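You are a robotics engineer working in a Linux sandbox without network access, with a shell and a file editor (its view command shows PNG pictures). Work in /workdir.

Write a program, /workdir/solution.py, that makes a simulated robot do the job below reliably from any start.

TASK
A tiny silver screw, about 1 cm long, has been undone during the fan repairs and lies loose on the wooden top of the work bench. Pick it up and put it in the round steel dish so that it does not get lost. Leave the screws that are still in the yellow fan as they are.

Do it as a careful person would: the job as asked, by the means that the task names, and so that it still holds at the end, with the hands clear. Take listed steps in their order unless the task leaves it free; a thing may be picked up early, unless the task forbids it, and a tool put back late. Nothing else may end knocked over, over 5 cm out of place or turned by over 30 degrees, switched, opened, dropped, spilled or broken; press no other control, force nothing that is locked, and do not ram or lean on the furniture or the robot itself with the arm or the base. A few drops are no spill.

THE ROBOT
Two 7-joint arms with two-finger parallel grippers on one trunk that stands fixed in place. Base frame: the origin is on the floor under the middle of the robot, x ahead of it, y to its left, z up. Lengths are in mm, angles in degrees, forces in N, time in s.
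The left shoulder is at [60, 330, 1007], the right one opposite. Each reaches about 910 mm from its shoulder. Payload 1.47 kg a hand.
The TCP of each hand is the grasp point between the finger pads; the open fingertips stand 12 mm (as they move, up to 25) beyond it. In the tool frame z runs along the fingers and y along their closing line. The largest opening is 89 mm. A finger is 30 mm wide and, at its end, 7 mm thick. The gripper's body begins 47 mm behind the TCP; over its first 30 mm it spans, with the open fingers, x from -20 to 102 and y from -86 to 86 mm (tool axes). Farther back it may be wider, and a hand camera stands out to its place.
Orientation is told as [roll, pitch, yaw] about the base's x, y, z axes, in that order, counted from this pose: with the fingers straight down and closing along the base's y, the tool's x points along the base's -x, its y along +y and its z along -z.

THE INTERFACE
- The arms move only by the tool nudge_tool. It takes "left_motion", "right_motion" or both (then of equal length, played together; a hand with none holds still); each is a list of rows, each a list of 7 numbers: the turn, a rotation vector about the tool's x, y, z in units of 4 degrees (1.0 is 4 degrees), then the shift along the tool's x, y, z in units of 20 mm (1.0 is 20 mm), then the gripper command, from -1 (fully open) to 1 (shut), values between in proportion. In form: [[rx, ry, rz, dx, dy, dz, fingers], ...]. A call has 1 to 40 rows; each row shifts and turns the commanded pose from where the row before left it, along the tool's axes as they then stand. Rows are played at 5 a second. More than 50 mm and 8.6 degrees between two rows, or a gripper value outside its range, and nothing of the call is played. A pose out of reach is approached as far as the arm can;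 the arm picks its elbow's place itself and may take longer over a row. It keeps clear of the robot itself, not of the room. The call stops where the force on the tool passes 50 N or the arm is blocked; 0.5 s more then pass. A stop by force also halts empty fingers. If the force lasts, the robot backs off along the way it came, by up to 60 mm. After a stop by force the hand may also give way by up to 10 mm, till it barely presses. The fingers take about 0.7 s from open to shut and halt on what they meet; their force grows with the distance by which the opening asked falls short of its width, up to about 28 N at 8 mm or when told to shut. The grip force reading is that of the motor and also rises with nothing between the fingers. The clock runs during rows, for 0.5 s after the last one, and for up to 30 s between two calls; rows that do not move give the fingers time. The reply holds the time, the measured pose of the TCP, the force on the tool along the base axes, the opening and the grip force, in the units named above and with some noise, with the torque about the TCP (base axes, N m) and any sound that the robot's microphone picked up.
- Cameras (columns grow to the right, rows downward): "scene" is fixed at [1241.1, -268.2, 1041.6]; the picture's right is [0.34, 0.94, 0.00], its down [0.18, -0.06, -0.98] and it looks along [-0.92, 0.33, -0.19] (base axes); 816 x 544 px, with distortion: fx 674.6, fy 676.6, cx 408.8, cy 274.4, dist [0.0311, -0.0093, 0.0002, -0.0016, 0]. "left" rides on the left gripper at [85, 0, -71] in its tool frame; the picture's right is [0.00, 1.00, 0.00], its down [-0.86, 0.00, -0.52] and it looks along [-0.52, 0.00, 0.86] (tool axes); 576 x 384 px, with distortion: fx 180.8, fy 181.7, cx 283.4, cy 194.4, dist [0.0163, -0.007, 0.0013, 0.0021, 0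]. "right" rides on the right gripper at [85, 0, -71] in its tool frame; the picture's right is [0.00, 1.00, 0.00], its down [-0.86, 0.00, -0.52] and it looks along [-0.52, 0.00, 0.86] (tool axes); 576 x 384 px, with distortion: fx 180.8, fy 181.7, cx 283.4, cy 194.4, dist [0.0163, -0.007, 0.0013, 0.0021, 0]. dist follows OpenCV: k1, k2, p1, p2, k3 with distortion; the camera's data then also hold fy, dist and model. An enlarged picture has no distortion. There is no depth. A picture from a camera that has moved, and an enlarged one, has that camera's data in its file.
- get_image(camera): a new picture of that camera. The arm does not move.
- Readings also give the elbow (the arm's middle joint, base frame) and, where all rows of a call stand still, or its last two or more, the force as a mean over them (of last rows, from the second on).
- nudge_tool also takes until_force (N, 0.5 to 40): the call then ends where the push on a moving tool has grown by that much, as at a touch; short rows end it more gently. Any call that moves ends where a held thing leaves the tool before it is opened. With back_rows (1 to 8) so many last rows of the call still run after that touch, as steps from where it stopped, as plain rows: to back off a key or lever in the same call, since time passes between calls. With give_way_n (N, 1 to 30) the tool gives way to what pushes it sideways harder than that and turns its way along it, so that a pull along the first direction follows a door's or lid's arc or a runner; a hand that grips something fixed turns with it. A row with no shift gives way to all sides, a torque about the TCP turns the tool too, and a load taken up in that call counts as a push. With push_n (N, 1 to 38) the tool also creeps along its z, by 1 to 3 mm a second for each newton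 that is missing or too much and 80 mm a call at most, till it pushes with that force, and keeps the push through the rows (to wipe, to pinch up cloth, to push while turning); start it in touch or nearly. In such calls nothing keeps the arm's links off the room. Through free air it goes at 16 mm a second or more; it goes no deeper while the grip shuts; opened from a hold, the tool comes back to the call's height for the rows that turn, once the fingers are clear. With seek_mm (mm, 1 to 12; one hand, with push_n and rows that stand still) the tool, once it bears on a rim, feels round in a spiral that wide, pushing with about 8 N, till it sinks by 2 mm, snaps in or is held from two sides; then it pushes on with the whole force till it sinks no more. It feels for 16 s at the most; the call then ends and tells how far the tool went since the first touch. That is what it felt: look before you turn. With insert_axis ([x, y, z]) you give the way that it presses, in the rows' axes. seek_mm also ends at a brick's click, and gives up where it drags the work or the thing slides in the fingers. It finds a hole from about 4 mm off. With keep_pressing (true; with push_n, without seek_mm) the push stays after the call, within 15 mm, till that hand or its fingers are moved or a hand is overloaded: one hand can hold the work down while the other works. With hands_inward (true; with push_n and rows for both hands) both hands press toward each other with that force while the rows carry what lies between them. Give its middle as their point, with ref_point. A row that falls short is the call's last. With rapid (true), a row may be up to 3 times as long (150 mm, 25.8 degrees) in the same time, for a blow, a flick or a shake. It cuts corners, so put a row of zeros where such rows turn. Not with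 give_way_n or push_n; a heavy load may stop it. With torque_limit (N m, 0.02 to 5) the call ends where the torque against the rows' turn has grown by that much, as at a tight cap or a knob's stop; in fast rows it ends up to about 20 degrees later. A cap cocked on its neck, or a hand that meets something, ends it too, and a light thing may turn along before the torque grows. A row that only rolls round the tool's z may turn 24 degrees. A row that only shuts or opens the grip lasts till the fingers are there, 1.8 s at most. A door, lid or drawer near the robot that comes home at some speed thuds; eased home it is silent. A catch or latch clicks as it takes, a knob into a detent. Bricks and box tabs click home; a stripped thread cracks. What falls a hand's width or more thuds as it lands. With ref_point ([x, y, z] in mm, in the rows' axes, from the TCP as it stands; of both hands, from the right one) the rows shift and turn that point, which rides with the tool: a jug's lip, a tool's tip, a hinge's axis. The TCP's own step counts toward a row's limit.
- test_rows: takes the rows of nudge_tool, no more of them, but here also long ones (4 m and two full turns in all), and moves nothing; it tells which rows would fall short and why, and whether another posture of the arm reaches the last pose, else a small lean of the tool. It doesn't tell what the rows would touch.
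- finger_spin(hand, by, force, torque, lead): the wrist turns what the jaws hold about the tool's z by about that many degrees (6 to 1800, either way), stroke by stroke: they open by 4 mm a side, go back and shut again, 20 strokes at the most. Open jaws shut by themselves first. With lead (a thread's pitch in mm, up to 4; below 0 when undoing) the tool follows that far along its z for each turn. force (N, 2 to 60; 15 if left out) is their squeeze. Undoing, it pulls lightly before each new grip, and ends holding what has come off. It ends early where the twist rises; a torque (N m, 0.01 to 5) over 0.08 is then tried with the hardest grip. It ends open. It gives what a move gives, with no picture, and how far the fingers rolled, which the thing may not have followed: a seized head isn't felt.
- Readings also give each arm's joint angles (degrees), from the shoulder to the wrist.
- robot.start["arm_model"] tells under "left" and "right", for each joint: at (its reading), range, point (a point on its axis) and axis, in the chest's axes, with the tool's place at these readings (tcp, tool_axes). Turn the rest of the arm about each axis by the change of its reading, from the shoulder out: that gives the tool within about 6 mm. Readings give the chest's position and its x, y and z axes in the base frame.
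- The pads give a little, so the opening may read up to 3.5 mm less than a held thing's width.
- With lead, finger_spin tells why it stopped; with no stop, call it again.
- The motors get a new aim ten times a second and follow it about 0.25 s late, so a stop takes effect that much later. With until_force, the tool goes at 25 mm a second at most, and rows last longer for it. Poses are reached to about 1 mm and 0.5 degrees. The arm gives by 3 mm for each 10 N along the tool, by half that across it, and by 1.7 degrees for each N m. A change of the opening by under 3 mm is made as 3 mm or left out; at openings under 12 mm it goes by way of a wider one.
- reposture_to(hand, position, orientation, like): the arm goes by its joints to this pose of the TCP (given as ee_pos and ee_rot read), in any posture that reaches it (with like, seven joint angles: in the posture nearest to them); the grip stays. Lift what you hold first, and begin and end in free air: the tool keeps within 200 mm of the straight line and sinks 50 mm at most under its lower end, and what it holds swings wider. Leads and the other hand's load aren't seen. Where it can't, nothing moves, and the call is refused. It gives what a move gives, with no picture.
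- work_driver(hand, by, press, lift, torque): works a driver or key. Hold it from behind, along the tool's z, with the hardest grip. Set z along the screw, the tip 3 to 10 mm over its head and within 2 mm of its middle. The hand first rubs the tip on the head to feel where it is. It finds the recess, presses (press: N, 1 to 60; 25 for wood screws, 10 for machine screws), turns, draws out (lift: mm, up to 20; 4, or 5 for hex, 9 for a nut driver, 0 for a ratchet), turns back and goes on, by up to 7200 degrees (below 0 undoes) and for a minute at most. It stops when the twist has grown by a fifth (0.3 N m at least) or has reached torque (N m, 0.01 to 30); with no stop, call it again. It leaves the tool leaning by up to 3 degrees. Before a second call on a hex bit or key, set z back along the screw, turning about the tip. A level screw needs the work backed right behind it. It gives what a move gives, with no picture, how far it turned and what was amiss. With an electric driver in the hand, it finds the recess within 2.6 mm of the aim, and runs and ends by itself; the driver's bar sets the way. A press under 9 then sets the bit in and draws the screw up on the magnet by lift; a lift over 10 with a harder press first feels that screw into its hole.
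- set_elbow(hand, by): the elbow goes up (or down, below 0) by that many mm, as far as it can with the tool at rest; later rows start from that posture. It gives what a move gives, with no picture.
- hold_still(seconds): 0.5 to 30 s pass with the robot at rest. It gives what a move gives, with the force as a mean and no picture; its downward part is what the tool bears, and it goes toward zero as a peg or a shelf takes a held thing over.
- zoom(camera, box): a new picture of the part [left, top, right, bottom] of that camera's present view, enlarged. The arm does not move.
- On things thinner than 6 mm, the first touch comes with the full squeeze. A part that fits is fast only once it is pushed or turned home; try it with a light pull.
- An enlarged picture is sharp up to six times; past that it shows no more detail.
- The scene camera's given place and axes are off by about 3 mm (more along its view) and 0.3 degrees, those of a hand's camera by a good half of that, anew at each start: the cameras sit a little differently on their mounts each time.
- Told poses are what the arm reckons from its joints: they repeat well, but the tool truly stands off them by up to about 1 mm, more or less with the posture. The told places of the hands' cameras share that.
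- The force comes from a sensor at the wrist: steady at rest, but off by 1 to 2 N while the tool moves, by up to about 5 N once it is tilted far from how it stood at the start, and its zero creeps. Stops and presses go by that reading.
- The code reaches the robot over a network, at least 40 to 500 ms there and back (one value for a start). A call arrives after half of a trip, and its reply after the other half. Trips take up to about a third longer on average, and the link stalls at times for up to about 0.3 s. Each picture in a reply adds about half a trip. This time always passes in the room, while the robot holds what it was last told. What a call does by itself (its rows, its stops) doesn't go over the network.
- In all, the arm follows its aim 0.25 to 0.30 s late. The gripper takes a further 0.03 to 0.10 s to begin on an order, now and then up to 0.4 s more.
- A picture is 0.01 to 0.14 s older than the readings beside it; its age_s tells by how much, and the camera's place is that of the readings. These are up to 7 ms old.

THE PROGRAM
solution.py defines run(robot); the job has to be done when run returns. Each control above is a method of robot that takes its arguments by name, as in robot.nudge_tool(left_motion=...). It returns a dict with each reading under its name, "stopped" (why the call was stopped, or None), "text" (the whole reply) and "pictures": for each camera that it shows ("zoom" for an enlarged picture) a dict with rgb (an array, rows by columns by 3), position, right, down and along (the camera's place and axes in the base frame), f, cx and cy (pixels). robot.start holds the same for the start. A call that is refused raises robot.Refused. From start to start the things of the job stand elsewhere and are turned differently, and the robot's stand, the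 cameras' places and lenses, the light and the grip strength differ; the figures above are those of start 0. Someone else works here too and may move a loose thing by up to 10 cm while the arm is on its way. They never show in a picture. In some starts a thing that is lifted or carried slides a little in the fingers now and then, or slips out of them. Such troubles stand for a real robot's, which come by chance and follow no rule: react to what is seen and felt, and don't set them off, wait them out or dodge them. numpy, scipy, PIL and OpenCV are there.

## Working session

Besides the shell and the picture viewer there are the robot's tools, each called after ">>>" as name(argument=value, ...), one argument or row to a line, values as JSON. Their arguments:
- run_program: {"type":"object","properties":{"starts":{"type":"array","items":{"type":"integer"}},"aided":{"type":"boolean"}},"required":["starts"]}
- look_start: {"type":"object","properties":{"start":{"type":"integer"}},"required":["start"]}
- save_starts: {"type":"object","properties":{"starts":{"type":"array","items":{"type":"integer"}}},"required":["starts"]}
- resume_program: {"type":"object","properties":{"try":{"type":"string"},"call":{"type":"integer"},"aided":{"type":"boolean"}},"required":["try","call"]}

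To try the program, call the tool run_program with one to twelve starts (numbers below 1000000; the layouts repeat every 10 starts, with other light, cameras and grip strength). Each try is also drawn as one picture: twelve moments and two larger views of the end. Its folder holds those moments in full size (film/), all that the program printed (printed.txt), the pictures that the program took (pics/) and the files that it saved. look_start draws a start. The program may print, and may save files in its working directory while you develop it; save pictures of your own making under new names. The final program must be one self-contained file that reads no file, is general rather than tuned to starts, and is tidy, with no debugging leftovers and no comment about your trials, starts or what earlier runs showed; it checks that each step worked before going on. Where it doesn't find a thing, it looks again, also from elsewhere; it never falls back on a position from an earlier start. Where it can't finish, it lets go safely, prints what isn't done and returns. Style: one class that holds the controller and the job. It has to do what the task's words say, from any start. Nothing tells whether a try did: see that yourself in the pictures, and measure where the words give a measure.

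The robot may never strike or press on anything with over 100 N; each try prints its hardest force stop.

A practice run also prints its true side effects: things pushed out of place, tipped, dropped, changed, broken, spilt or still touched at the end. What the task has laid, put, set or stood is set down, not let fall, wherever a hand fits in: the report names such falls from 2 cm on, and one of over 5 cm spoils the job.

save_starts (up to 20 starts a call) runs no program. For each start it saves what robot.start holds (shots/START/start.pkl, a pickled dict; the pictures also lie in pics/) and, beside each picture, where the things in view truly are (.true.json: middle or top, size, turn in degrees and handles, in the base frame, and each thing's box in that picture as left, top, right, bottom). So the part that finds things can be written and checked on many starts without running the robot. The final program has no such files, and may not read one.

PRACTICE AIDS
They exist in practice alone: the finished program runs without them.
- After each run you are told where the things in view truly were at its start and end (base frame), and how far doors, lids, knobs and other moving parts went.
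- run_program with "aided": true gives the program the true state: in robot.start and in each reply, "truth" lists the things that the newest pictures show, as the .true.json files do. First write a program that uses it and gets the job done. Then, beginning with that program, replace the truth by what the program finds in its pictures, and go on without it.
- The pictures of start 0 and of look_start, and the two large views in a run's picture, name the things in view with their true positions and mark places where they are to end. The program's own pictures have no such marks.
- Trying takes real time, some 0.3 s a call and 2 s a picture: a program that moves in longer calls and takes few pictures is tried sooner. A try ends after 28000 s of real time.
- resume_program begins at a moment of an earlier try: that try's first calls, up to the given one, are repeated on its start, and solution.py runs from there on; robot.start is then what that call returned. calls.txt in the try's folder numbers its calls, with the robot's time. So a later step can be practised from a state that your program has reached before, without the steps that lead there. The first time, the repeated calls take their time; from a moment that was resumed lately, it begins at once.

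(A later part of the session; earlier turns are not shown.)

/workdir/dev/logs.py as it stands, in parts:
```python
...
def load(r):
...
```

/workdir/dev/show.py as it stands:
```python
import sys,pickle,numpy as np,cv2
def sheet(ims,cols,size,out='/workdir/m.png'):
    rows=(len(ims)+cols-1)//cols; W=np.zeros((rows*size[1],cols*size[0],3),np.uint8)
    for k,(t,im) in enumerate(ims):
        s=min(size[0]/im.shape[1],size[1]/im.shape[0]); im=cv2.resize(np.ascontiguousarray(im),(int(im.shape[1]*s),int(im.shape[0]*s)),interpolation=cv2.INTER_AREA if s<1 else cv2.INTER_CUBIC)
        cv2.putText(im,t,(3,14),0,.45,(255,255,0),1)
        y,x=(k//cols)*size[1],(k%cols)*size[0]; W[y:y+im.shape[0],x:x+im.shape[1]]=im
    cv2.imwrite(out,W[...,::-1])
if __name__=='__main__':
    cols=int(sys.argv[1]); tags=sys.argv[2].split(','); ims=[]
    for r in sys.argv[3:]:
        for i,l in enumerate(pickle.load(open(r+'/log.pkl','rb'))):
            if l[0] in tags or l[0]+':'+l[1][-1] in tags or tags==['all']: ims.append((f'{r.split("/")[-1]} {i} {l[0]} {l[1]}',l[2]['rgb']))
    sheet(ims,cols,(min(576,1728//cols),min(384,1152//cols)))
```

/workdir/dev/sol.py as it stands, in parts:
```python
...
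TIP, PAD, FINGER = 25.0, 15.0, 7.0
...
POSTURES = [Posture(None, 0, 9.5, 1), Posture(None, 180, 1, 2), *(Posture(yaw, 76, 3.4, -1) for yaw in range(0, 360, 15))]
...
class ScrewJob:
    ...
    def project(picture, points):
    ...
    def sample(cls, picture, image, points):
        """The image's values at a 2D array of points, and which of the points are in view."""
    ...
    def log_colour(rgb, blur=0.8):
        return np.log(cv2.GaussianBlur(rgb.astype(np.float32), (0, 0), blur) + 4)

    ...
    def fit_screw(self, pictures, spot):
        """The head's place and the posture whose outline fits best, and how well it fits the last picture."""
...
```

>>> run_program(
  starts=[41,46,58,74,75,59],
  aided=true,
)

```text
start 41: the program ran to its end; ended at 315 s after 240 calls; force stops 0; side effects: none; picture: runs/011_start41/film.png
truly, at the start (base frame, mm): spare fan screw 1 middle [828.0, -109.0, 765.0], turned -3.0 degrees; screw dish middle [659.0, 184.0, 772.0], turned 118.0 degrees
truly, at the end (base frame, mm): spare fan screw 1 middle [659.0, 176.0, 769.0], turned -16.0 degrees; screw dish middle [657.0, 173.0, 772.0], turned 121.0 degrees; tester screwdriver middle [920.0, 218.0, 768.0], turned -4.0 degrees; desk fan screw 1 middle [917.0, 102.0, 792.0], turned 6.0 degrees; paint brush middle [911.0, 327.0, 768.0], turned 11.0 degrees; desk fan switch middle [992.0, 47.0, 905.0], slid to 0.0 (shut 0.0, open 12.0); desk fan motor cage middle [1001.0, 25.0, 843.0], turned 6.0 degrees; desk fan impeller middle [1000.0, 34.0, 797.0], turned to -0.0 degrees (shut 0.0, open 360.0); desk fan middle [1000.0, 34.0, 776.0], turned 6.0 degrees; dust cloth middle [887.0, 502.0, 761.0], its own corners [[769.0, 586.0, 761.0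], [800.0, 392.0, 761.0], [996.0, 423.0, 761.0], [965.0, 616.0, 761.0]], 100% lying open
truly, parts that move: tool drawer slides from 0 (shut) to 320 (open) mm: 0 at the start, 0 to 0 on the way, 0 at the end; spares drawer slides from 0 (shut) to 320 (open) mm: 0 at the start, 0 to 0 on the way, 0 at the end; desk fan impeller turns from 0 (shut) to 360 (open) degrees: -0 at the start, -0 to -0 on the way, -0 at the end; desk fan switch slides from 0 (shut) to 12 (open) mm: 0 at the start, 0 to 0 on the way, 0 at the end
55 touch 4.4 right [824.0, -110.0, 759.0, 195.0, -25.0]
62 grasp True 6.8
72 DROP far [819. -52.] truth ([817.0, -56.0, 762.0], 74)
96 touch -0.1 right [812.0, -58.0, 759.0, 185.0, -25.0]
104 grasp True 7.2
125 touch 6.3 right [660.0, 185.0, 766.0, 185.0, -25.0]
134 MOVED DISH to [652. 154.] gap 89 -> 59 want 51
134 DROP near [636. 104.] truth ([632.0, 99.0, 762.0], 74)
184 touch 6.3 right [650.0, 150.0, 766.0, 195.0, -15.0]
190 SHIFT True (25,) [650. 150.] [654. 158.] [2. 4.]
254 touch 6.1 left [650.0, 152.0, 765.0, 85.0, -0.0]
261 SHIFT True (25,) [650. 152.] [656. 172.] [ 6. 22.]
290 touch -0.2 left [628.0, 95.0, 759.0, 75.0, -0.0]
298 grasp True 7.2
305 touch 6.9 left [657.0, 169.0, 766.0, 75.0, 0.0]
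312 in dish True [656. 172.]
The screw is in the dish.

start 46: the program ran to its end; ended at 324 s after 277 calls; force stops 0; side effects: screw dish was pushed out of place; picture: runs/011_start46/film.png
truly, at the start (base frame, mm): spare fan screw 1 middle [528.0, 32.0, 765.0], turned -147.0 degrees; screw dish middle [643.0, 237.0, 772.0], turned 170.0 degrees; tool drawer middle [714.0, 305.0, 644.0], slid to 0.0 (shut 0.0, open 320.0); dust cloth middle [857.0, 505.0, 761.0], its own corners [[738.0, 587.0, 761.0], [771.0, 394.0, 761.0], [967.0, 426.0, 761.0], [933.0, 619.0, 761.0]], 100% lying open
truly, at the end (base frame, mm): spare fan screw 1 middle [609.0, -42.0, 772.0], turned -9.0 degrees; screw dish middle [612.0, -40.0, 772.0], turned 159.0 degrees; desk fan screw 4 middle [908.0, -46.0, 792.0], turned 6.0 degrees; desk fan switch middle [968.0, 51.0, 905.0], slid to 0.0 (shut 0.0, open 12.0); desk fan motor cage middle [976.0, 28.0, 843.0], turned 6.0 degrees; desk fan impeller middle [975.0, 38.0, 797.0], turned to -0.0 degrees (shut 0.0, open 360.0); desk fan middle [975.0, 38.0, 776.0], turned 6.0 degrees; spares drawer middle [778.0, -281.0, 644.0], slid to 0.0 (shut 0.0, open 320.0)
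truly, parts that move: tool drawer slides from 0 (shut) to 320 (open) mm: 0 at the start, 0 to 0 on the way, 0 at the end; spares drawer slides from 0 (shut) to 320 (open) mm: 0 at the start, 0 to 0 on the way, 0 at the end; desk fan switch slides from 0 (shut) to 12 (open) mm: 0 at the start, 0 to 0 on the way, 0 at the end; desk fan impeller turns from 0 (shut) to 360 (open) degrees: -0 at the start, -0 to -0 on the way, -0 at the end
35 touch 3.3 left [531.0, 33.0, 760.0, 35.0, 0.0]
40 grasp True 6.8
60 DROP other [ 652. -293.] truth None
78 touch -0.2 left [650.0, -288.0, 760.0, 165.0, -45.0]
84 grasp True 1.9
88 CALL 74 nudge_tool in follow/follow/travel force 0 stopped in row 12 (left hand): the held thing left the tool; the commanded pose is now the measured one
88 FOLLOW FAILED left [558.0, 239.0, 794.0, 165.0, 0.0] [610.0, -94.0, 792.0, 165.0, -30.0] stopped in row 12 (left hand): the held thing left the tool; the commanded pose is now the [49.7, 39.7, -13.8, 96.5, 46.4, 20.8, -52.0]
99 touch 6.0 left [642.0, 238.0, 766.0, 165.0, 0.0]
122 MOVED DISH to [ 484. -424.] gap 353 -> 333 want 45
122 DROP near [558. 239.] truth ([599.0, -112.0, 765.0], 180)
165 in dish False [612. -68.]
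262 in dish False [612. -68.]
270 touch 6.4 right [612.0, -67.0, 767.0, 325.0, 0.0]
277 SHIFT True (100, 0) [612. -68.] [616. -34.] [ 2. 32.]
304 touch -0.1 left [599.0, -113.0, 760.0, 105.0, -0.0]
310 grasp True 1.9
316 touch 9.2 left [611.0, -43.0, 769.0, 105.0, 0.0]
322 in dish True [612. -42.]
The screw is in the dish.

start 58: the program ran to its end; ended at 473 s after 592 calls; force stops 0; side effects: fan b screw1 on the floor; picture: runs/011_start58/film.png
truly, at the start (base frame, mm): spare fan screw 1 middle [502.0, -177.0, 765.0], turned -37.0 degrees; screw dish middle [656.0, -36.0, 772.0], turned 0.0 degrees
truly, at the end (base frame, mm): screw dish middle [656.0, -36.0, 772.0], turned 0.0 degrees; desk fan screw 4 middle [867.0, -169.0, 792.0], turned -4.0 degrees; desk fan switch middle [942.0, -84.0, 905.0], slid to 0.0 (shut 0.0, open 12.0); tester screwdriver middle [898.0, 97.0, 768.0], turned -14.0 degrees; desk fan motor cage middle [947.0, -107.0, 843.0], turned -4.0 degrees; desk fan impeller middle [948.0, -98.0, 797.0], turned to -0.0 degrees (shut 0.0, open 360.0); desk fan middle [948.0, -98.0, 776.0], turned -4.0 degrees; tool drawer middle [736.0, 211.0, 644.0], slid to 0.0 (shut 0.0, open 320.0); paint brush middle [907.0, 205.0, 768.0], turned 1.0 degrees; desk fan cord middle [910.0, -374.0, 784.0]; spares drawer middle [699.0, -378.0, 644.0], slid to 0.0 (shut 0.0, open 320.0)
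truly, parts that move: tool drawer slides from 0 (shut) to 320 (open) mm: 0 at the start, 0 to 0 on the way, 0 at the end; spares drawer slides from 0 (shut) to 320 (open) mm: 0 at the start, 0 to 0 on the way, 0 at the end; desk fan switch slides from 0 (shut) to 12 (open) mm: 0 at the start, 0 to 0 on the way, 0 at the end; desk fan impeller turns from 0 (shut) to 360 (open) degrees: -0 at the start, -0 to -0 on the way, -0 at the end
26 grasp False 26.0
43 touch 9.1 right [494.0, -176.0, 760.0, 255.0, 0.0]
43 grasp False 26.0
64 in dish False [652. -36.]
105 touch 9.3 left [509.0, -180.0, 760.0, 35.0, -0.0]
105 grasp False 26.0
122 touch 9.3 left [505.0, -172.0, 760.0, 105.0, -0.0]
122 grasp False 26.0
143 in dish False [652. -34.]
181 touch 9.1 right [493.0, -177.0, 760.0, 165.0, -0.0]
181 grasp False 26.0
202 in dish False [654. -34.]
239 touch 9.0 right [507.0, -177.0, 760.0, 335.0, -0.0]
239 grasp False 26.0
261 in dish False [654. -38.]
302 touch 9.3 left [498.0, -170.0, 760.0, 175.0, -0.0]
302 grasp False 26.0
332 touch 9.4 left [507.0, -174.0, 760.0, 235.0, -0.0]
332 grasp False 26.0
348 touch 9.1 left [506.0, -173.0, 760.0, 305.0, 0.0]
348 grasp False 26.0
364 touch 9.5 left [491.0, -173.0, 760.0, 335.0, 0.0]
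364 grasp False 26.0
387 in dish False [654. -34.]
471 in dish False [658. -36.]
471 SHIFT False (100, 0) [658. -36.] [658. -36.] [0. 0.]
Not done, the screw is not known to be in the dish: the screw was not found.

start 74: the program ran to its end; ended at 269 s after 225 calls; force stops 0; side effects: none; picture: runs/011_start74/film.png
truly, at the start (base frame, mm): spare fan screw 1 middle [705.0, -258.0, 765.0], turned 105.0 degrees; screw dish middle [674.0, 20.0, 772.0], turned 100.0 degrees
truly, at the end (base frame, mm): spare fan screw 1 middle [656.0, 43.0, 769.0], turned 60.0 degrees; screw dish middle [674.0, 47.0, 772.0], turned 99.0 degrees; tester screwdriver middle [875.0, 154.0, 768.0], turned -8.0 degrees; desk fan screw 4 middle [869.0, -114.0, 792.0], turned 2.0 degrees; desk fan motor cage middle [943.0, -45.0, 843.0], turned 2.0 degrees; desk fan impeller middle [943.0, -36.0, 797.0], turned to -0.0 degrees (shut 0.0, open 360.0); desk fan middle [943.0, -36.0, 776.0], turned 2.0 degrees; paint brush middle [873.0, 262.0, 768.0], turned 7.0 degrees
truly, parts that move: tool drawer slides from 0 (shut) to 320 (open) mm: 0 at the start, 0 to 0 on the way, 0 at the end; spares drawer slides from 0 (shut) to 320 (open) mm: 0 at the start, 0 to 0 on the way, 0 at the end; desk fan impeller turns from 0 (shut) to 360 (open) degrees: -0 at the start, -0 to -0 on the way, -0 at the end; desk fan switch slides from 0 (shut) to 12 (open) mm: 0 at the start, 0 to 0 on the way, 0 at the end
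36 touch 0.2 right [706.0, -258.0, 760.0, 325.0, 0.0]
41 grasp True 7.2
61 touch 6.0 right [677.0, 78.0, 766.0, 325.0, 10.0]
69 MOVED DISH to [672.  48.] gap 84 -> 112 want 51
69 DROP near [661. -63.] truth ([661.0, -63.0, 766.0], 0)
87 touch -0.2 right [662.0, -63.0, 760.0, 325.0, 0.0]
93 grasp True 6.8
110 DROP far [806.  99.] truth ([797.0, 88.0, 762.0], 75)
156 touch -0.2 left [801.0, 89.0, 760.0, 215.0, -30.0]
157 grasp False 26.0
197 touch -0.3 left [801.0, 88.0, 760.0, 215.0, -30.0]
199 grasp False 26.0
222 touch 0.4 left [802.0, 93.0, 760.0, 145.0, -25.0]
224 grasp False 26.0
248 touch -0.1 left [798.0, 90.0, 760.0, 25.0, 20.0]
254 grasp True 7.2
261 touch 7.8 left [672.0, 46.0, 768.0, 25.0, -0.0]
267 in dish True [670.  46.]
The screw is in the dish.

start 75: the program ran to its end; ended at 347 s after 288 calls; force stops 0; side effects: screw dish was pushed out of place; picture: runs/011_start75/film.png
truly, at the start (base frame, mm): spare fan screw 1 middle [641.0, -302.0, 765.0], turned -90.0 degrees; screw dish middle [628.0, 169.0, 772.0], turned -79.0 degrees
truly, at the end (base frame, mm): spare fan screw 1 middle [650.0, 34.0, 769.0], turned 90.0 degrees; screw dish middle [652.0, 39.0, 772.0], turned -81.0 degrees; desk fan screw 1 middle [937.0, -7.0, 792.0], turned 2.0 degrees; tester screwdriver middle [947.0, 109.0, 768.0], turned -8.0 degrees; desk fan screw 4 middle [942.0, -159.0, 792.0], turned 2.0 degrees; paint brush middle [945.0, 217.0, 768.0], turned 7.0 degrees; desk fan motor cage middle [1015.0, -90.0, 843.0], turned 2.0 degrees; desk fan impeller middle [1015.0, -80.0, 797.0], turned to -0.0 degrees (shut 0.0, open 360.0); desk fan middle [1015.0, -80.0, 776.0], turned 2.0 degrees
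truly, parts that move: tool drawer slides from 0 (shut) to 320 (open) mm: 0 at the start, 0 to 0 on the way, 0 at the end; spares drawer slides from 0 (shut) to 320 (open) mm: 0 at the start, 0 to 0 on the way, 0 at the end; desk fan impeller turns from 0 (shut) to 360 (open) degrees: -0 at the start, -0 to -0 on the way, -0 at the end; desk fan switch slides from 0 (shut) to 12 (open) mm: 0 at the start, 0 to 0 on the way, 0 at the end
37 touch 2.4 right [643.0, -303.0, 759.0, 325.0, 0.0]
43 grasp True 7.2
66 touch 6.0 right [645.0, 80.0, 765.0, 325.0, 5.0]
73 MOVED DISH to [664.  62.] gap 88 -> 55 want 52
73 DROP near [685. 110.] truth ([691.0, 110.0, 762.0], 74)
104 in dish False [668.  64.]
208 in dish False [664.  62.]
217 touch 6.0 right [664.0, 63.0, 765.0, 325.0, 5.0]
224 SHIFT True (100, 0) [664.  62.] [650.  40.] [-16. -22.]
260 touch 1.1 left [687.0, 111.0, 760.0, 115.0, 0.0]
271 grasp True 11.5
284 DROP other [ 658. -293.] truth ([665.0, -298.0, 762.0], 75)
324 touch -1.2 right [670.0, -296.0, 759.0, 195.0, -0.0]
330 grasp True 6.8
339 touch 8.2 right [652.0, 39.0, 768.0, 195.0, -0.0]
345 in dish True [654.  40.]
The screw is in the dish.

start 59: the program ran to its end; ended at 236 s after 182 calls; force stops 0; side effects: none; picture: runs/011_start59/film.png
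truly, at the start (base frame, mm): spare fan screw 1 middle [640.0, -177.0, 765.0], turned -133.0 degrees; screw dish middle [588.0, -93.0, 772.0], turned -112.0 degrees
truly, at the end (base frame, mm): spare fan screw 1 middle [575.0, -96.0, 772.0], turned 54.0 degrees; screw dish middle [579.0, -96.0, 772.0], turned -112.0 degrees; desk fan motor cage middle [927.0, -126.0, 843.0], turned -6.0 degrees; tester screwdriver middle [886.0, 79.0, 768.0], turned -16.0 degrees; desk fan impeller middle [928.0, -117.0, 797.0], turned to -0.0 degrees (shut 0.0, open 360.0); desk fan middle [928.0, -117.0, 776.0], turned -6.0 degrees; spares drawer middle [670.0, -388.0, 644.0], slid to 0.0 (shut 0.0, open 320.0)
truly, parts that move: tool drawer slides from 0 (shut) to 320 (open) mm: 0 at the start, 0 to 0 on the way, 0 at the end; spares drawer slides from 0 (shut) to 320 (open) mm: 0 at the start, 0 to 0 on the way, 0 at the end; desk fan switch slides from 0 (shut) to 12 (open) mm: 0 at the start, 0 to 0 on the way, 0 at the end; desk fan impeller turns from 0 (shut) to 360 (open) degrees: -0 at the start, -0 to -0 on the way, -0 at the end
46 touch -4.3 right [637.0, -176.0, 760.0, 325.0, 0.0]
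52 grasp True 6.9
70 touch 5.8 right [586.0, -96.0, 765.0, 315.0, 0.0]
78 MOVED DISH to [ 562. -118.] gap 83 -> 51 want 44
78 DROP near [ 535. -162.] truth ([536.0, -162.0, 766.0], 0)
126 touch 6.1 right [562.0, -118.0, 766.0, 215.0, -0.0]
134 SHIFT True (25,) [ 562. -118.] [578. -94.] [14. 22.]
155 touch -0.3 right [533.0, -166.0, 759.0, 215.0, 0.0]
162 grasp True 6.9
179 DROP other [653. 289.] truth ([652.0, 278.0, 765.0], 180)
211 touch 1.1 left [653.0, 277.0, 760.0, 35.0, 0.0]
218 grasp True 2.1
228 touch 8.7 left [577.0, -96.0, 769.0, 35.0, 0.0]
234 in dish True [578. -96.]
The screw is in the dish.
```

```bash
cd /workdir/dev && python3 - <<'E'
import pickle,numpy as np,cv2,sys
from show import sheet
from sol import ScrewJob as S
def hist(r,name):
    L=pickle.load(open(f'/workdir/runs/{r}/log.pkl','rb')); last=None
    for i,(tag,cam,p,m) in enumerate(L):
        for x in m['truth'] or []:
            if name in x['name'] and x['centre']!=last: last=x['centre']; print(r[-2:],i,tag,cam,last,x.get('tilt'),'bench',m['bench'],'dish',m['dish'])
    return L
L=hist('011_start58','spare fan'); print(len(L))
hist('011_start75','dish')
ims=[]
idx=[i for i in range(len(L)) if L[i][0]=='close' and 'z' in L[i][1]]
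for i in idx[:4]+idx[-5:]: ims.append((f'58 {i}',L[i][2]['rgb']))
L=pickle.load(open(f'/workdir/runs/011_start74/log.pkl','rb'))
idx=[i for i in range(3,len(L)-1) if all(L[k][0]=='close' and 'z' in L[k][1] for k in (i,i-1,i-2))][-4:-1]
for i in idx:
    for k in (i-1,i): ims.append((f'74 {k}',L[k][2]['rgb']))
sheet(ims,4,(432,288))
E
```

```text
58 0  scene [502.0, -177.0, 765.0] 0 bench 750.0 dish None
58 353  left [505.0, -115.0, 2.0] 74 bench 751.0 dish [668. -32.]
465
75 0  scene [628.0, 169.0, 772.0] 0 bench 756.0 dish None
75 31  rightz [637.0, 111.0, 772.0] 0 bench 759.3738581516793 dish [626. 170.]
75 32  right [642.0, 81.0, 772.0] 0 bench 759.3738581516793 dish [626. 170.]
75 35  right [668.0, 61.0, 772.0] 0 bench 759.3738581516793 dish [640.  82.]
75 154  right [652.0, 39.0, 772.0] 0 bench 759.3738581516793 dish [666.  62.]
```

View /workdir/m.png

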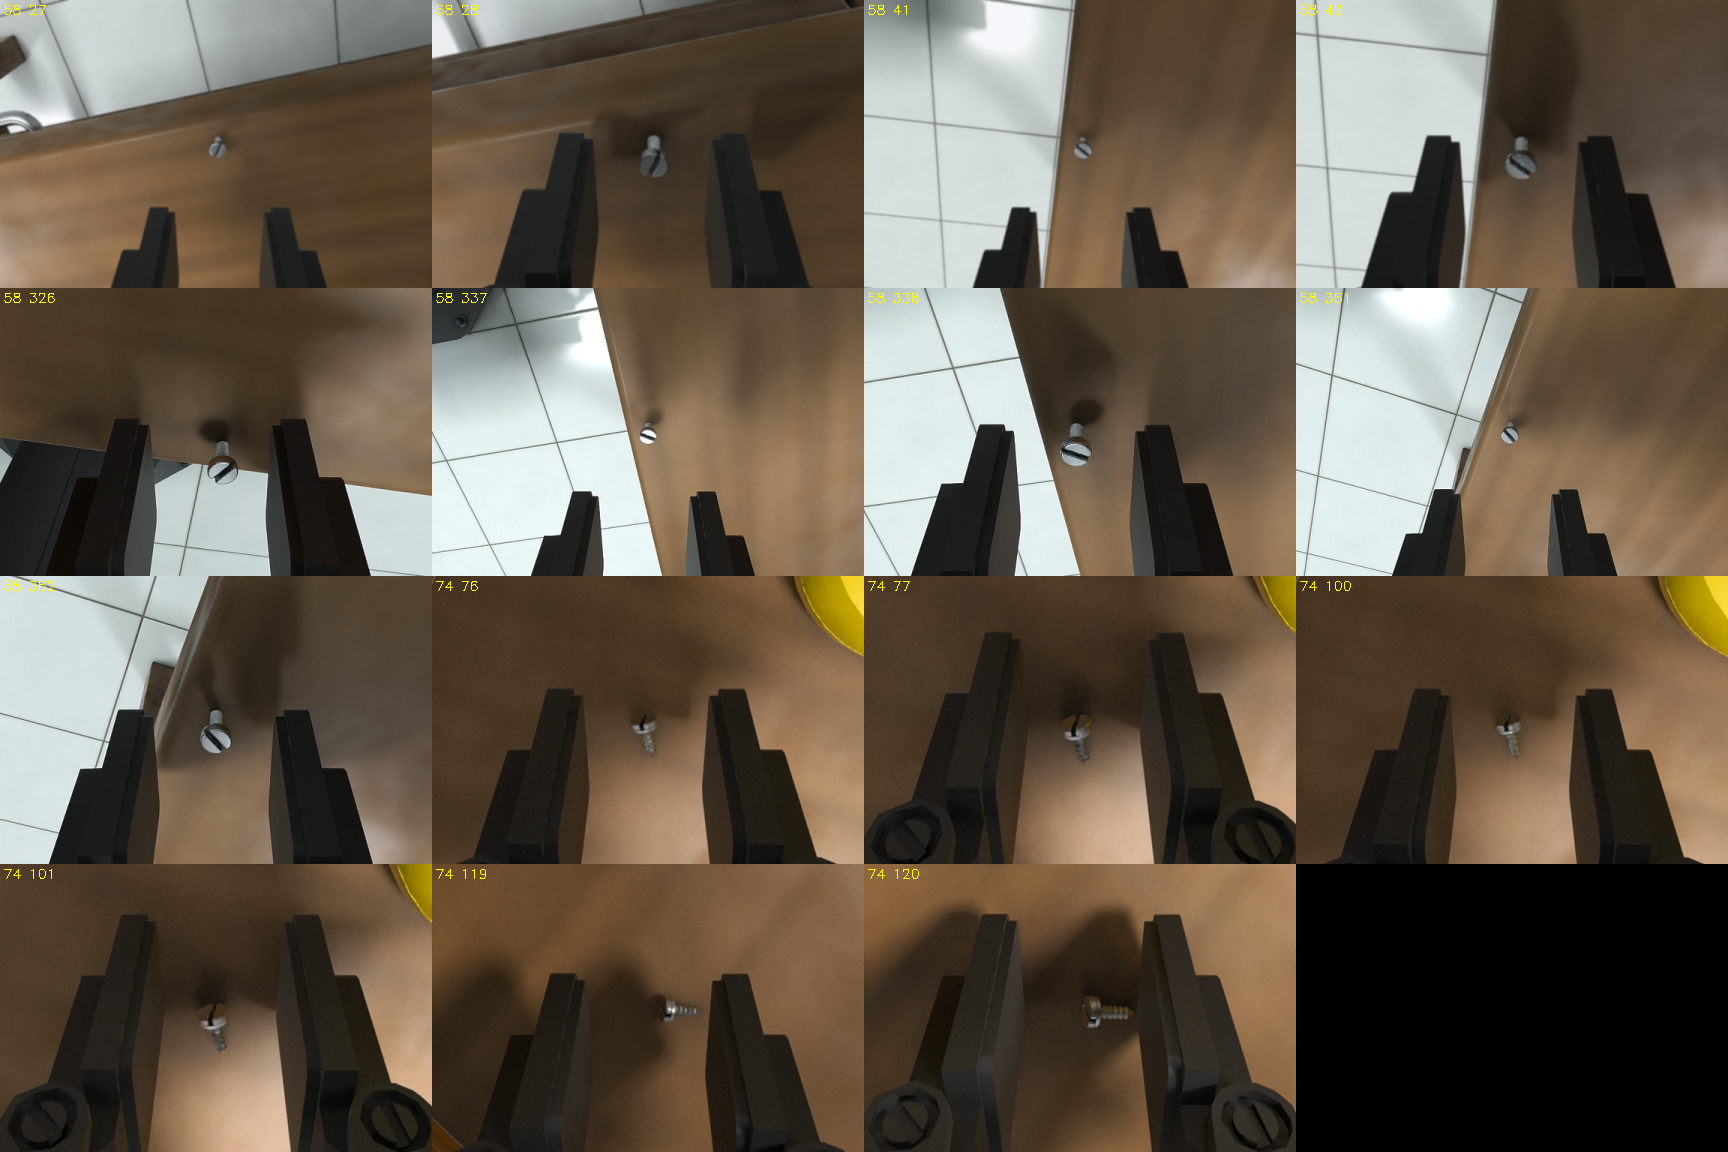

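```bash
cd /workdir/dev && python3 - <<'E'
import pickle,numpy as np,cv2,sys
from sol import ScrewJob as S
j=S.__new__(S)
L=pickle.load(open(f'/workdir/runs/011_start74/log.pkl','rb'))
for i in (77,101,120):
    j.bench=L[i][3]['bench']; spot=np.array([800,89,765.])
    ps=[L[k][2] for k in (i-2,i-1,i)]
    for sub in ([0],[1],[2],[0,1],[0,1,2]):
        h,p,f=j.fit_screw([ps[k] for k in sub],spot); print(i,sub,h.round(1),p[:2],round(float(f),2))
L=pickle.load(open(f'/workdir/runs/011_start58/log.pkl','rb'))
for i in (28,352):
  for b in (751,760):
    j.bench=b; spot=np.array([502,-177,b+5.])
    for sub in ([i-1],[i],[i-1,i]):
        h,p,f=j.fit_screw([L[k][2] for k in sub],spot); print(b,sub,h.round(1),p[:2],round(float(f),2))
E
grep -h "^[0-9]* touch" ../runs/00[567]*/printed.txt ../runs/01*/printed.txt -m1 | awk '{printf "%s ",$3}'
```

```text
77 [0] [803.   90.  769.3] (None, 0) 0.51
77 [1] [801.   89.  763.2] (30, 76) 0.34
77 [2] [797.   86.  763.2] (120, 76) 0.31
77 [0, 1] [803.   90.  769.3] (None, 0) 0.28
77 [0, 1, 2] [802.5  89.5 769.3] (None, 0) 0.12
101 [0] [804.5  91.  762.9] (30, 76) 0.49
101 [1] [801.5  88.5 762.9] (30, 76) 0.33
101 [2] [796.5  87.5 762.9] (150, 76) 0.34
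101 [0, 1] [803.   89.5 769. ] (None, 0) 0.31
101 [0, 1, 2] [804.5  91.  762.9] (30, 76) 0.24
120 [0] [804.5  92.5 763.3] (30, 76) 0.59
120 [1] [804.   93.  763.3] (30, 76) 0.38
120 [2] [801.   92.5 763.3] (30, 76) 0.56
120 [0, 1] [804.   91.  769.4] (None, 0) 0.34
120 [0, 1, 2] [804.   91.  769.4] (None, 0) 0.06
751 [27] [ 506.  -178.5  760.5] (None, 0) 0.56
751 [28] [ 508.5 -179.   760.5] (None, 0) 0.49
751 [27, 28] [ 506.5 -179.   760.5] (None, 0) 0.14
760 [27] [ 501.5 -177.5  769.5] (None, 0) 0.64
760 [28] [ 501.5 -177.5  769.5] (None, 0) 0.5
760 [27, 28] [ 501.5 -177.5  769.5] (None, 0) 0.5
751 [351] [ 502.5 -181.5  760.5] (None, 0) 0.5
751 [352] [ 503.5 -184.5  760.5] (None, 0) 0.51
751 [351, 352] [ 494.  -175.5  754.4] (270, 76) 0.36
760 [351] [ 501.5 -177.   769.5] (None, 0) 0.54
760 [352] [ 501.5 -177.   769.5] (None, 0) 0.54
760 [351, 352] [ 501.5 -177.   769.5] (None, 0) 0.54
3.0 2.2 -2.2 0.5 -3.3 0.2 -4.2 1.2 -0.5 2.2 -1.7 -1.7 2.6 -4.1 -2.3 2.7 -0.0 0.8 -1.7 0.3 0.2 4.4 3.3 9.1 -4.3 0.2 2.4 
```

```bash
cd /workdir/dev && python3 - <<'E'
import pickle,numpy as np,cv2,sys
from sol import ScrewJob as S
from show import sheet
L=pickle.load(open(f'/workdir/runs/011_start74/log.pkl','rb')); ims=[]
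for i,(tag,cam,p,m) in enumerate(L):
    if cam=='leftz' and tag in('align','close') and i<142:
        tcp,ax,w=p['tool']; t=[x for x in m['truth'] or [] if 'spare fan' in x['name']]
        print(i,tag,((p['position']-tcp)@ax).round(1),tcp.round(1),t and t[0]['centre'],round(m['bench'],1))
        im=p['rgb'].copy()
        if t:
            u,v=S.project(p,np.array(t[0]['centre'])); cv2.circle(im,(int(u),int(v)),2,(255,0,0),-1)
        for sy in (-1,1):
            q=tcp+np.array([(14,sy*(w/2+d),z) for d,z in ((7,10),(7,25),(0,25),(0,10))])@ax.T
            u,v=S.project(p,q); cv2.polylines(im,[np.stack([u,v],1).round().astype(np.int32)],False,(0,255,0))
        if i in (74,75,76,77,118,119,120) or (tag=='align' and len(ims)<6): ims.append((f'{i} {tag}',im))
sheet(ims[:12],3,(576,384))
E
```

```text
65 align [ 85.4  -0.2 -70.8] [775.2  94.3 858.5] [797.0, 88.0, 762.0] 760.0
66 close [ 85.2   1.8 -70.9] [775.2  94.3 858.5] [797.0, 88.0, 762.0] 760.0
68 align [ 85.7   2.2 -70.7] [764.4  78.8 859.4] [797.0, 88.0, 762.0] 760.0
69 close [ 85.3   2.2 -71. ] [764.4  78.8 859.4] [797.0, 88.0, 762.0] 760.0
71 align [ 84.8   2.  -70.7] [780.4  95.4 858.9] [797.0, 88.0, 762.0] 760.0
72 close [ 85.1   1.8 -70.5] [780.4  95.4 858.9] [797.0, 88.0, 762.0] 760.0
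74 align [ 85.6   1.4 -70.4] [764.1  78.  859.7] [797.0, 88.0, 762.0] 760.0
75 close [ 85.1   2.  -70.7] [764.1  78.  859.7] [797.0, 88.0, 762.0] 760.0
76 close [ 84.1   2.6 -70.5] [790.   87.3 809. ] [797.0, 88.0, 762.0] 760.0
77 close [ 85.    2.4 -70.9] [800.3  88.9 790. ] [797.0, 88.0, 762.0] 759.8
89 align [ 84.7   1.9 -71.5] [779.7 110.6 858.3] [797.0, 88.0, 762.0] 759.8
90 close [ 85.2   1.6 -71.1] [779.7 110.6 858.3] [797.0, 88.0, 762.0] 759.8
92 align [ 85.1   2.2 -71.2] [772.3  82.7 858.8] [797.0, 88.0, 762.0] 759.8
93 close [ 85.2   1.8 -71.2] [772.3  82.7 858.8] [797.0, 88.0, 762.0] 759.8
95 align [ 85.4   1.4 -70.8] [781.2  95.4 859.3] [797.0, 88.0, 762.0] 759.8
96 close [ 85.3   1.8 -70.8] [781.2  95.4 859.3] [797.0, 88.0, 762.0] 759.8
98 align [ 85.3   1.3 -70.9] [764.3  78.6 859.2] [797.0, 88.0, 762.0] 759.8
99 close [ 85.2   2.  -70.8] [764.3  78.6 859.2] [797.0, 88.0, 762.0] 759.8
100 close [ 85.1   2.9 -71. ] [790.5  86.5 808.4] [797.0, 88.0, 762.0] 759.8
101 close [ 85.    2.4 -70.9] [802.   89.2 789.9] [797.0, 88.0, 762.0] 759.5
114 align [ 84.9   2.2 -70.7] [783.1 115.9 859.2] [797.0, 88.0, 762.0] 759.5
115 close [ 85.3  -1.2 -70.5] [783.1 115.9 859.2] [797.0, 88.0, 762.0] 759.5
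117 align [ 85.8  -0.9 -70.5] [785.5 117.1 858.5] [797.0, 88.0, 762.0] 759.5
118 close [ 85.3  -1.3 -70.8] [785.5 117.1 858.5] [797.0, 88.0, 762.0] 759.5
119 close [ 85.1  -1.3 -71.4] [799.9  99.8 808.4] [797.0, 88.0, 762.0] 759.5
120 close [ 85.   -1.4 -71.2] [803.9  91.  789.6] [797.0, 88.0, 762.0] 759.9
133 align [ 85.3  -1.4 -71.3] [778.4  87.2 858.1] [797.0, 88.0, 762.0] 759.9
134 close [ 85.4  -1.4 -71.2] [778.4  87.2 858.1] [797.0, 88.0, 762.0] 759.9
135 close [ 85.1  -1.3 -71.1] [794.1  88.5 809.2] [797.0, 88.0, 762.0] 759.9
136 close [ 85.1  -1.4 -70.8] [802.2  89.5 789.4] [797.0, 88.0, 762.0] 759.9
```

View /workdir/m.png

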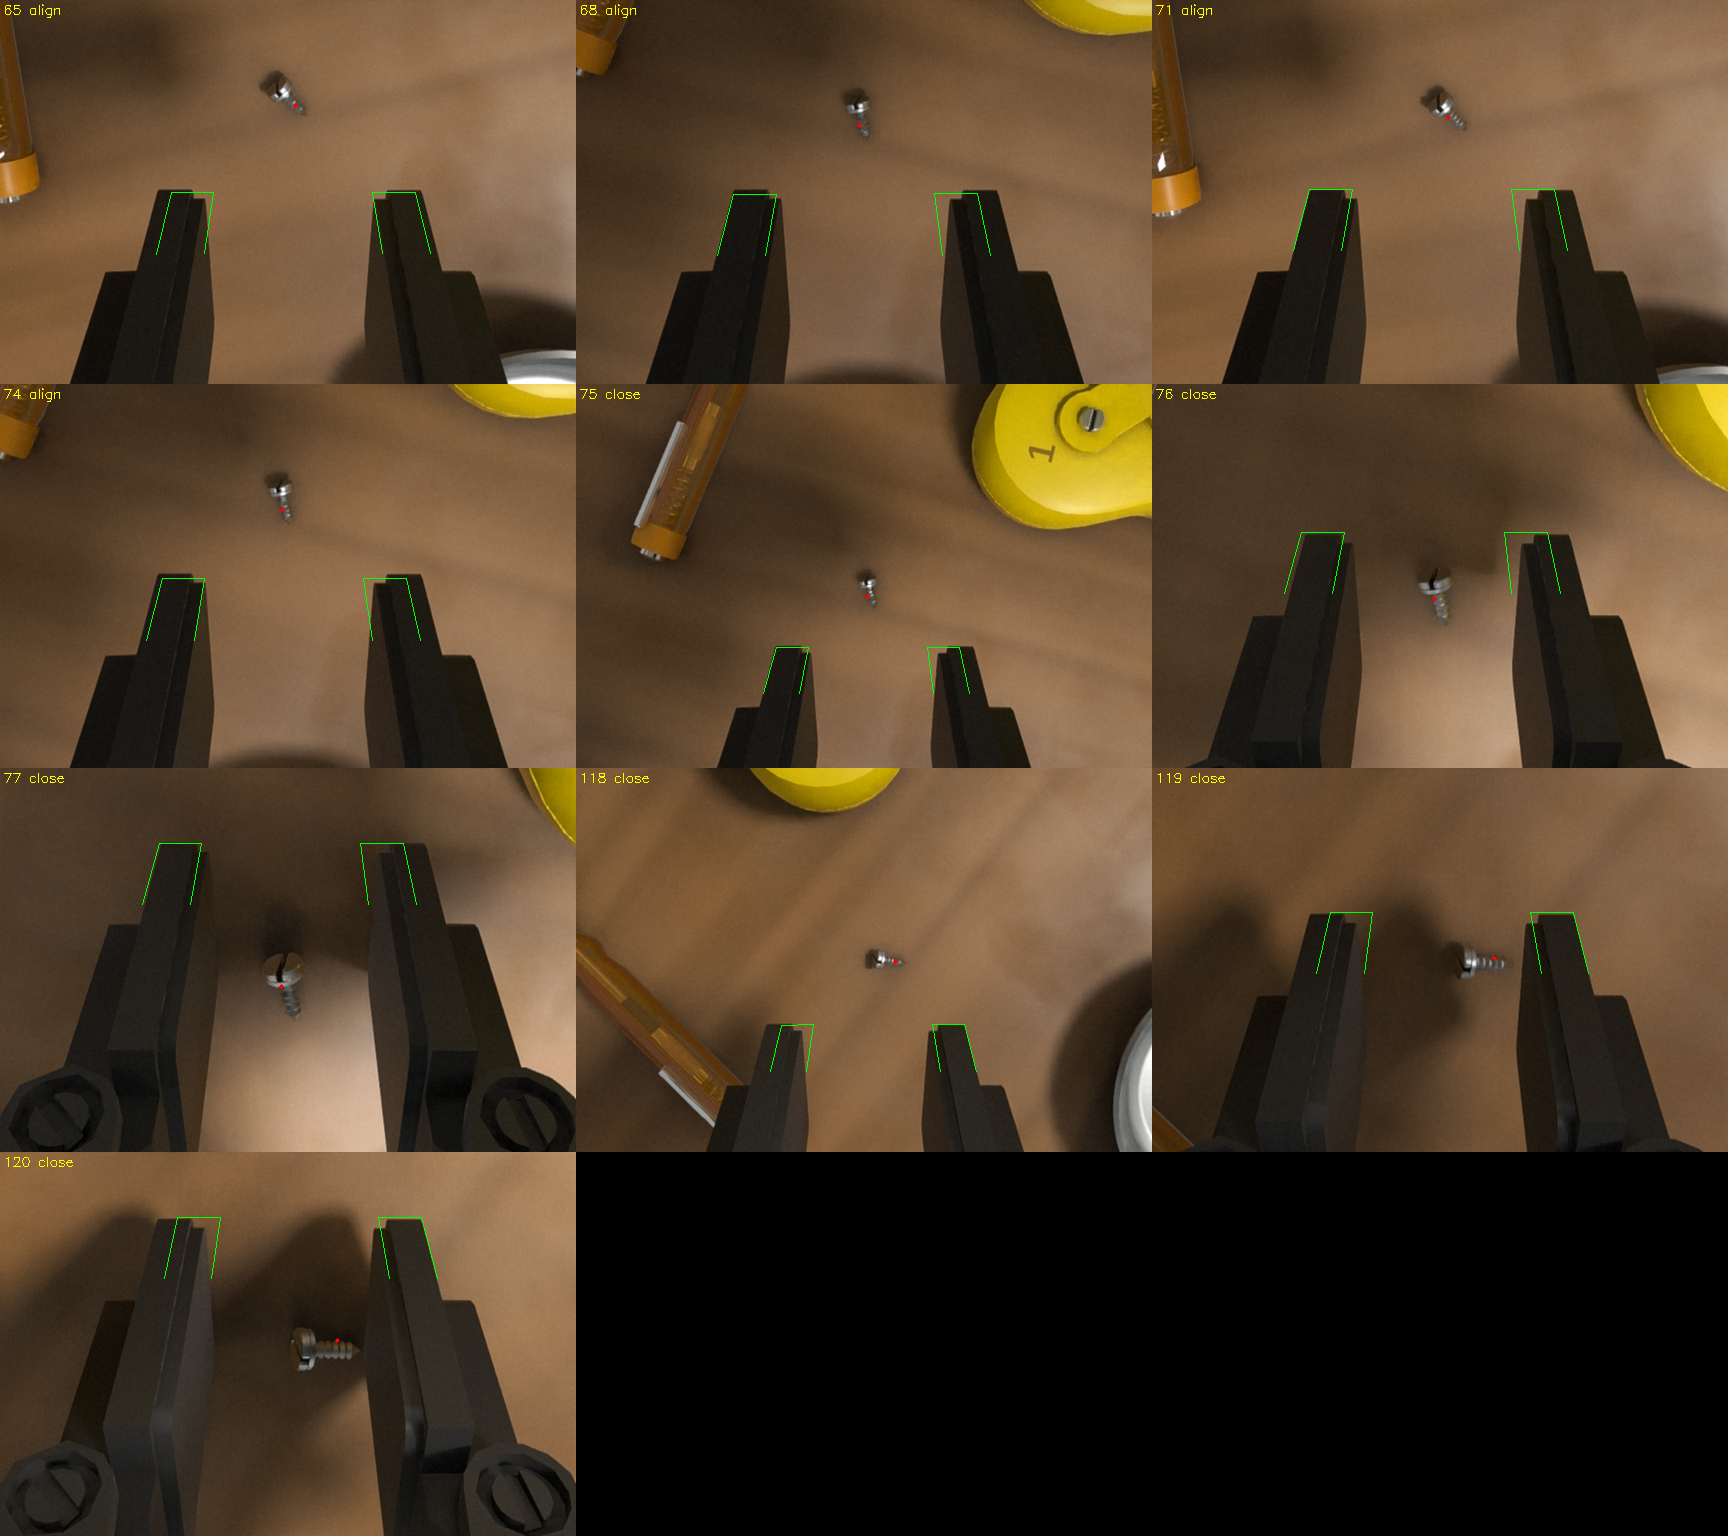

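```bash
cd /workdir/dev && cat > al.py <<'E'
import pickle,numpy as np,sys,glob,cv2
from sol import *
S=ScrewJob
def align(picture,depths,FING=7.0):
    picture=dict(picture); tcp,axes,w=picture.pop('tool'); half=w/2
    edge=np.array([14,0,25.]); way=edge-(picture['position']-tcp)@axes; way/=np.linalg.norm(way)
    y, z = np.meshgrid(np.arange(-150, 151) / 5, TIP + np.arange(-90, 51) / 5, indexing="ij")
    points = tcp + np.dstack([np.full_like(y, edge[0]), y, z]) @ axes.T
    outside = np.maximum(np.abs(y) - half - FING, z - TIP)
    outline = (outside * np.exp(-2 * outside ** 2) * (np.abs(y) > half + 2.5))[35:-35, 60:-40]
    outline = np.where(outline > 0, outline / outline[outline > 0].sum(), -outline / outline[outline < 0].sum()).astype(np.float32)
    red=S.log_colour(picture['rgb'])[...,0]; best=(0,)
    for d in depths:
        light=S.sample(picture,red,points-axes@way*d)[0]
        light=np.minimum(light,np.percentile(light,5)+.8)
        c=cv2.matchTemplate(light,outline,cv2.TM_CCORR)
        if c.max()>best[0]:
            err=np.array([0,*(np.array(np.unravel_index(c.argmax(),c.shape))-[35,60])/5])
            best=(c.max(),d*way-err,d,err-way*(way@err))
    return best
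if __name__=='__main__':
  j=S.__new__(S)
  for r in sorted(sum([glob.glob('/workdir/runs/'+a) for a in sys.argv[1:]],[])):
    L=pickle.load(open(f'{r}/log.pkl','rb')); res={}
    for i in range(3,len(L)-3):
        if L[i][0]=='align' and all(L[k][0]=='close' and 'z' in L[k][1] for k in (i+1,i+2,i+3)):
            t=[x for x in L[i+3][3]['truth'] or [] if 'spare fan' in x['name']]
            if not t or len(res.get(L[i][1],[]))>=6: continue
            c=np.array(t[0]['centre']); j.bench=L[i+3][3]['bench']
            old=align(L[i][2],[0]); new=align(L[i][2],np.arange(-18,18.1,1.))
            row=[new[1]@np.array([-.6,0,.8]),old[0],new[0]]
            for sh in (np.zeros(3),new[1]+old[3]):
                ps=[{**L[k][2],'position':L[k][2]['position']+L[k][2]['tool'][1]@sh} for k in (i+1,i+2,i+3)]
                h,p,f=j.fit_screw(ps,np.append(c[:2],765))
                if p.yaw is not None: h=h-3.9*np.array([np.cos(np.radians(p.yaw)),np.sin(np.radians(p.yaw)),0])
                row+=[f,np.linalg.norm((h-c)[:2])]
            res.setdefault(L[i][1],[]).append(row)
    for k,v in res.items():
        v=np.array(v); print(r[-11:],k,'depth',v[:,0].round().tolist(),'contrast',v[:,1:3].mean(0).round(2),'fit',v[:,[3,5]].mean(0).round(2),'err',v[:,[4,6]].mean(0).round(1),flush=True)
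E
(python3 al.py '009*' '010*' > /tmp/a.txt &); python3 al.py '011*'; sleep 25; cat /tmp/a.txt
```

```text
011_start41 rightz depth [2.0, 2.0] contrast [0.62 0.71] fit [0.43 0.39] err [1.  1.2]
011_start41 leftz depth [3.0] contrast [0.54 0.63] fit [0.53 0.52] err [1.  1.4]
011_start46 leftz depth [2.0, 3.0] contrast [0.42 0.57] fit [0.54 0.51] err [0.2 0.8]
011_start59 rightz depth [-3.0, -3.0] contrast [0.56 0.68] fit [0.39 0.45] err [1. 1.]
011_start59 leftz depth [2.0] contrast [0.47 0.67] fit [0.6  0.55] err [1.1 0.5]
011_start74 rightz depth [1.0, 1.0] contrast [0.68 0.68] fit [0.49 0.48] err [0.2 0.2]
011_start74 leftz depth [8.0, 8.0, 8.0, 8.0] contrast [0.42 0.66] fit [0.27 0.24] err [4.6 2.9]
011_start75 rightz depth [4.0, 3.0] contrast [0.58 0.68] fit [0.47 0.42] err [2.8 0.8]
011_start75 leftz depth [3.0] contrast [0.57 0.72] fit [0.33 0.34] err [0.3 0.3]
009_start55 rightz depth [3.0, 3.0, 3.0, 3.0, 3.0, 4.0] contrast [0.54 0.68] fit [0.42 0.43] err [0.8 0.6]
009_start64 rightz depth [-1.0, -0.0, -1.0, -1.0, -1.0, -0.0] contrast [0.65 0.7 ] fit [0.46 0.48] err [0.7 0.6]
009_start65 rightz depth [3.0, 3.0, 4.0, 4.0, 3.0, 3.0] contrast [0.55 0.69] fit [0.52 0.5 ] err [0.8 0.7]
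010_start40 rightz depth [-1.0, -1.0, -0.0] contrast [0.66 0.67] fit [0.46 0.47] err [1.3 1.4]
010_start40 leftz depth [3.0] contrast [0.63 0.7 ] fit [0.56 0.49] err [0.7 0.7]
010_start42 rightz depth [3.0, 3.0] contrast [0.6  0.66] fit [0.49 0.48] err [1.  1.1]
010_start43 leftz depth [6.0, 7.0, 15.0] contrast [0.43 0.64] fit [0.52 0.4 ] err [2.2 4.9]
010_start43 rightz depth [4.0] contrast [0.5  0.67] fit [0.33 0.32] err [3.  1.9]
010_start47 leftz depth [5.0, 5.0, 5.0] contrast [0.44 0.61] fit [0.58 0.54] err [2.1 1.8]
010_start48 rightz depth [-1.0] contrast [0.57 0.59] fit [0.44 0.47] err [2. 2.]
010_start49 rightz depth [-1.0, -1.0] contrast [0.65 0.68] fit [0.51 0.54] err [0.7 0.6]
```

```bash
cd /workdir/dev && python3 - <<'E'
import pickle,numpy as np,sol
from sol import *
from al import align
S=ScrewJob; j=S.__new__(S); j.bench=760
np.set_printoptions(suppress=True,linewidth=200)
L=pickle.load(open(f'/workdir/runs/011_start74/log.pkl','rb'))
keep=sol.POSTURES[:]
sol.POSTURES[:]=[p for p in keep if p.yaw==30]
for a,ks in ((74,(75,76,77)),(98,(99,100,101)),(117,(118,119,120)),(133,(134,135,136))):
    old=align(L[a][2],[0]); new=align(L[a][2],np.arange(-18,18.1,1.))
    for name,sh in (('old',np.zeros(3)),('new',new[1]+old[3]),('opp',-(new[1]+new[3])+(old[3]-new[3]))):
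        out=[]
        for k in ks:
            p=L[k][2]; p={**p,'position':p['position']+p['tool'][1]@sh}
            h,_,f=j.fit_screw([p],np.array([800,90,765.])); out+=[h[:2].round(1),round(float(f),2)]
        print(a,name,sh.round(1),out)
L=pickle.load(open(f'/workdir/runs/010_start43/log.pkl','rb'))
for i,l in enumerate(L):
    if l[0]=='align': print(i,l[1],l[2]['tool'][2],[round(float(align(l[2],[d])[0]),2) for d in range(-6,19,3)])
print({k:v for k,v in L[i][2].items() if k not in('rgb','tool')})
E
```

```text
74 old [0. 0. 0.] [array([804.5,  90.5]), 0.47, array([801.,  89.]), 0.35, array([805. ,  90.5]), 0.24]
74 new [-4.9 -1.5  6.8] [array([803. ,  91.5]), 0.47, array([803.,  92.]), 0.31, array([806. ,  92.5]), 0.21]
74 opp [ 5.1 -1.3 -6.6] [array([805. ,  92.5]), 0.46, array([800.,  90.]), 0.33, array([803.5,  92.5]), 0.22]
98 old [0. 0. 0.] [array([804.5,  91. ]), 0.48, array([801.5,  88.5]), 0.31, array([805.5,  91. ]), 0.28]
98 new [-4.7 -1.5  6.5] [array([803.5,  92. ]), 0.47, array([802.,  90.]), 0.29, array([806. ,  92.5]), 0.32]
98 opp [ 4.9 -1.3 -6.4] [array([805.5,  92. ]), 0.5, array([800.5,  89.5]), 0.3, array([803.5,  92.5]), 0.3]
117 old [0. 0. 0.] [array([804.5,  92.5]), 0.61, array([804.,  93.]), 0.38, array([801. ,  92.5]), 0.56]
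117 new [-4.9  1.7  6.8] [array([803.,  92.]), 0.6, array([803.,  92.]), 0.33, array([801. ,  90.5]), 0.57]
117 opp [ 5.1  1.5 -6.6] [array([804. ,  90.5]), 0.62, array([802.5,  92.5]), 0.35, array([799. ,  92.5]), 0.54]
133 old [0. 0. 0.] [array([798.5,  89. ]), 0.63, array([800.5,  89.5]), 0.69, array([800.5,  89. ]), 0.63]
133 new [-4.9  1.5  6.6] [array([801.,  91.]), 0.61, array([801.5,  91. ]), 0.68, array([801.,  91.]), 0.6]
133 opp [ 4.9  1.3 -6.6] [array([796.,  90.]), 0.63, array([799.5,  90.5]), 0.66, array([800.5,  90.5]), 0.64]
28 leftz 25.9 [0.42, 0.46, 0.5, 0.65, 0.68, 0.48, 0.44, 0.39, 0.36]
44 leftz 25.9 [0.42, 0.45, 0.48, 0.53, 0.71, 0.59, 0.46, 0.42, 0.38]
58 rightz 25.9 [0.45, 0.48, 0.63, 0.67, 0.47, 0.43, 0.39, 0.36, 0.35]
61 rightz 25.9 [0.43, 0.47, 0.59, 0.66, 0.47, 0.42, 0.39, 0.36, 0.35]
64 rightz 25.9 [0.42, 0.45, 0.5, 0.67, 0.54, 0.43, 0.4, 0.36, 0.35]
79 leftz 25.9 [0.41, 0.44, 0.48, 0.59, 0.7, 0.49, 0.44, 0.4, 0.36]
82 leftz 25.9 [0.4, 0.43, 0.47, 0.52, 0.69, 0.6, 0.45, 0.41, 0.38]
101 leftz 25.9 [0.25, 0.26, 0.3, 0.37, 0.5, 0.36, 0.35, 0.39, 0.31]
{'position': array([725.79273223, 376.69883085, 964.00431386]), 'right': array([ 0.885 , -0.4655, -0.001 ]), 'down': array([-0.398 , -0.7578,  0.5169]), 'along': array([-0.2414, -0.4571, -0.856 ]), 'f': 544.3, 'cx': 296.1, 'cy': 264.9, 'age_s': 0.095}
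```

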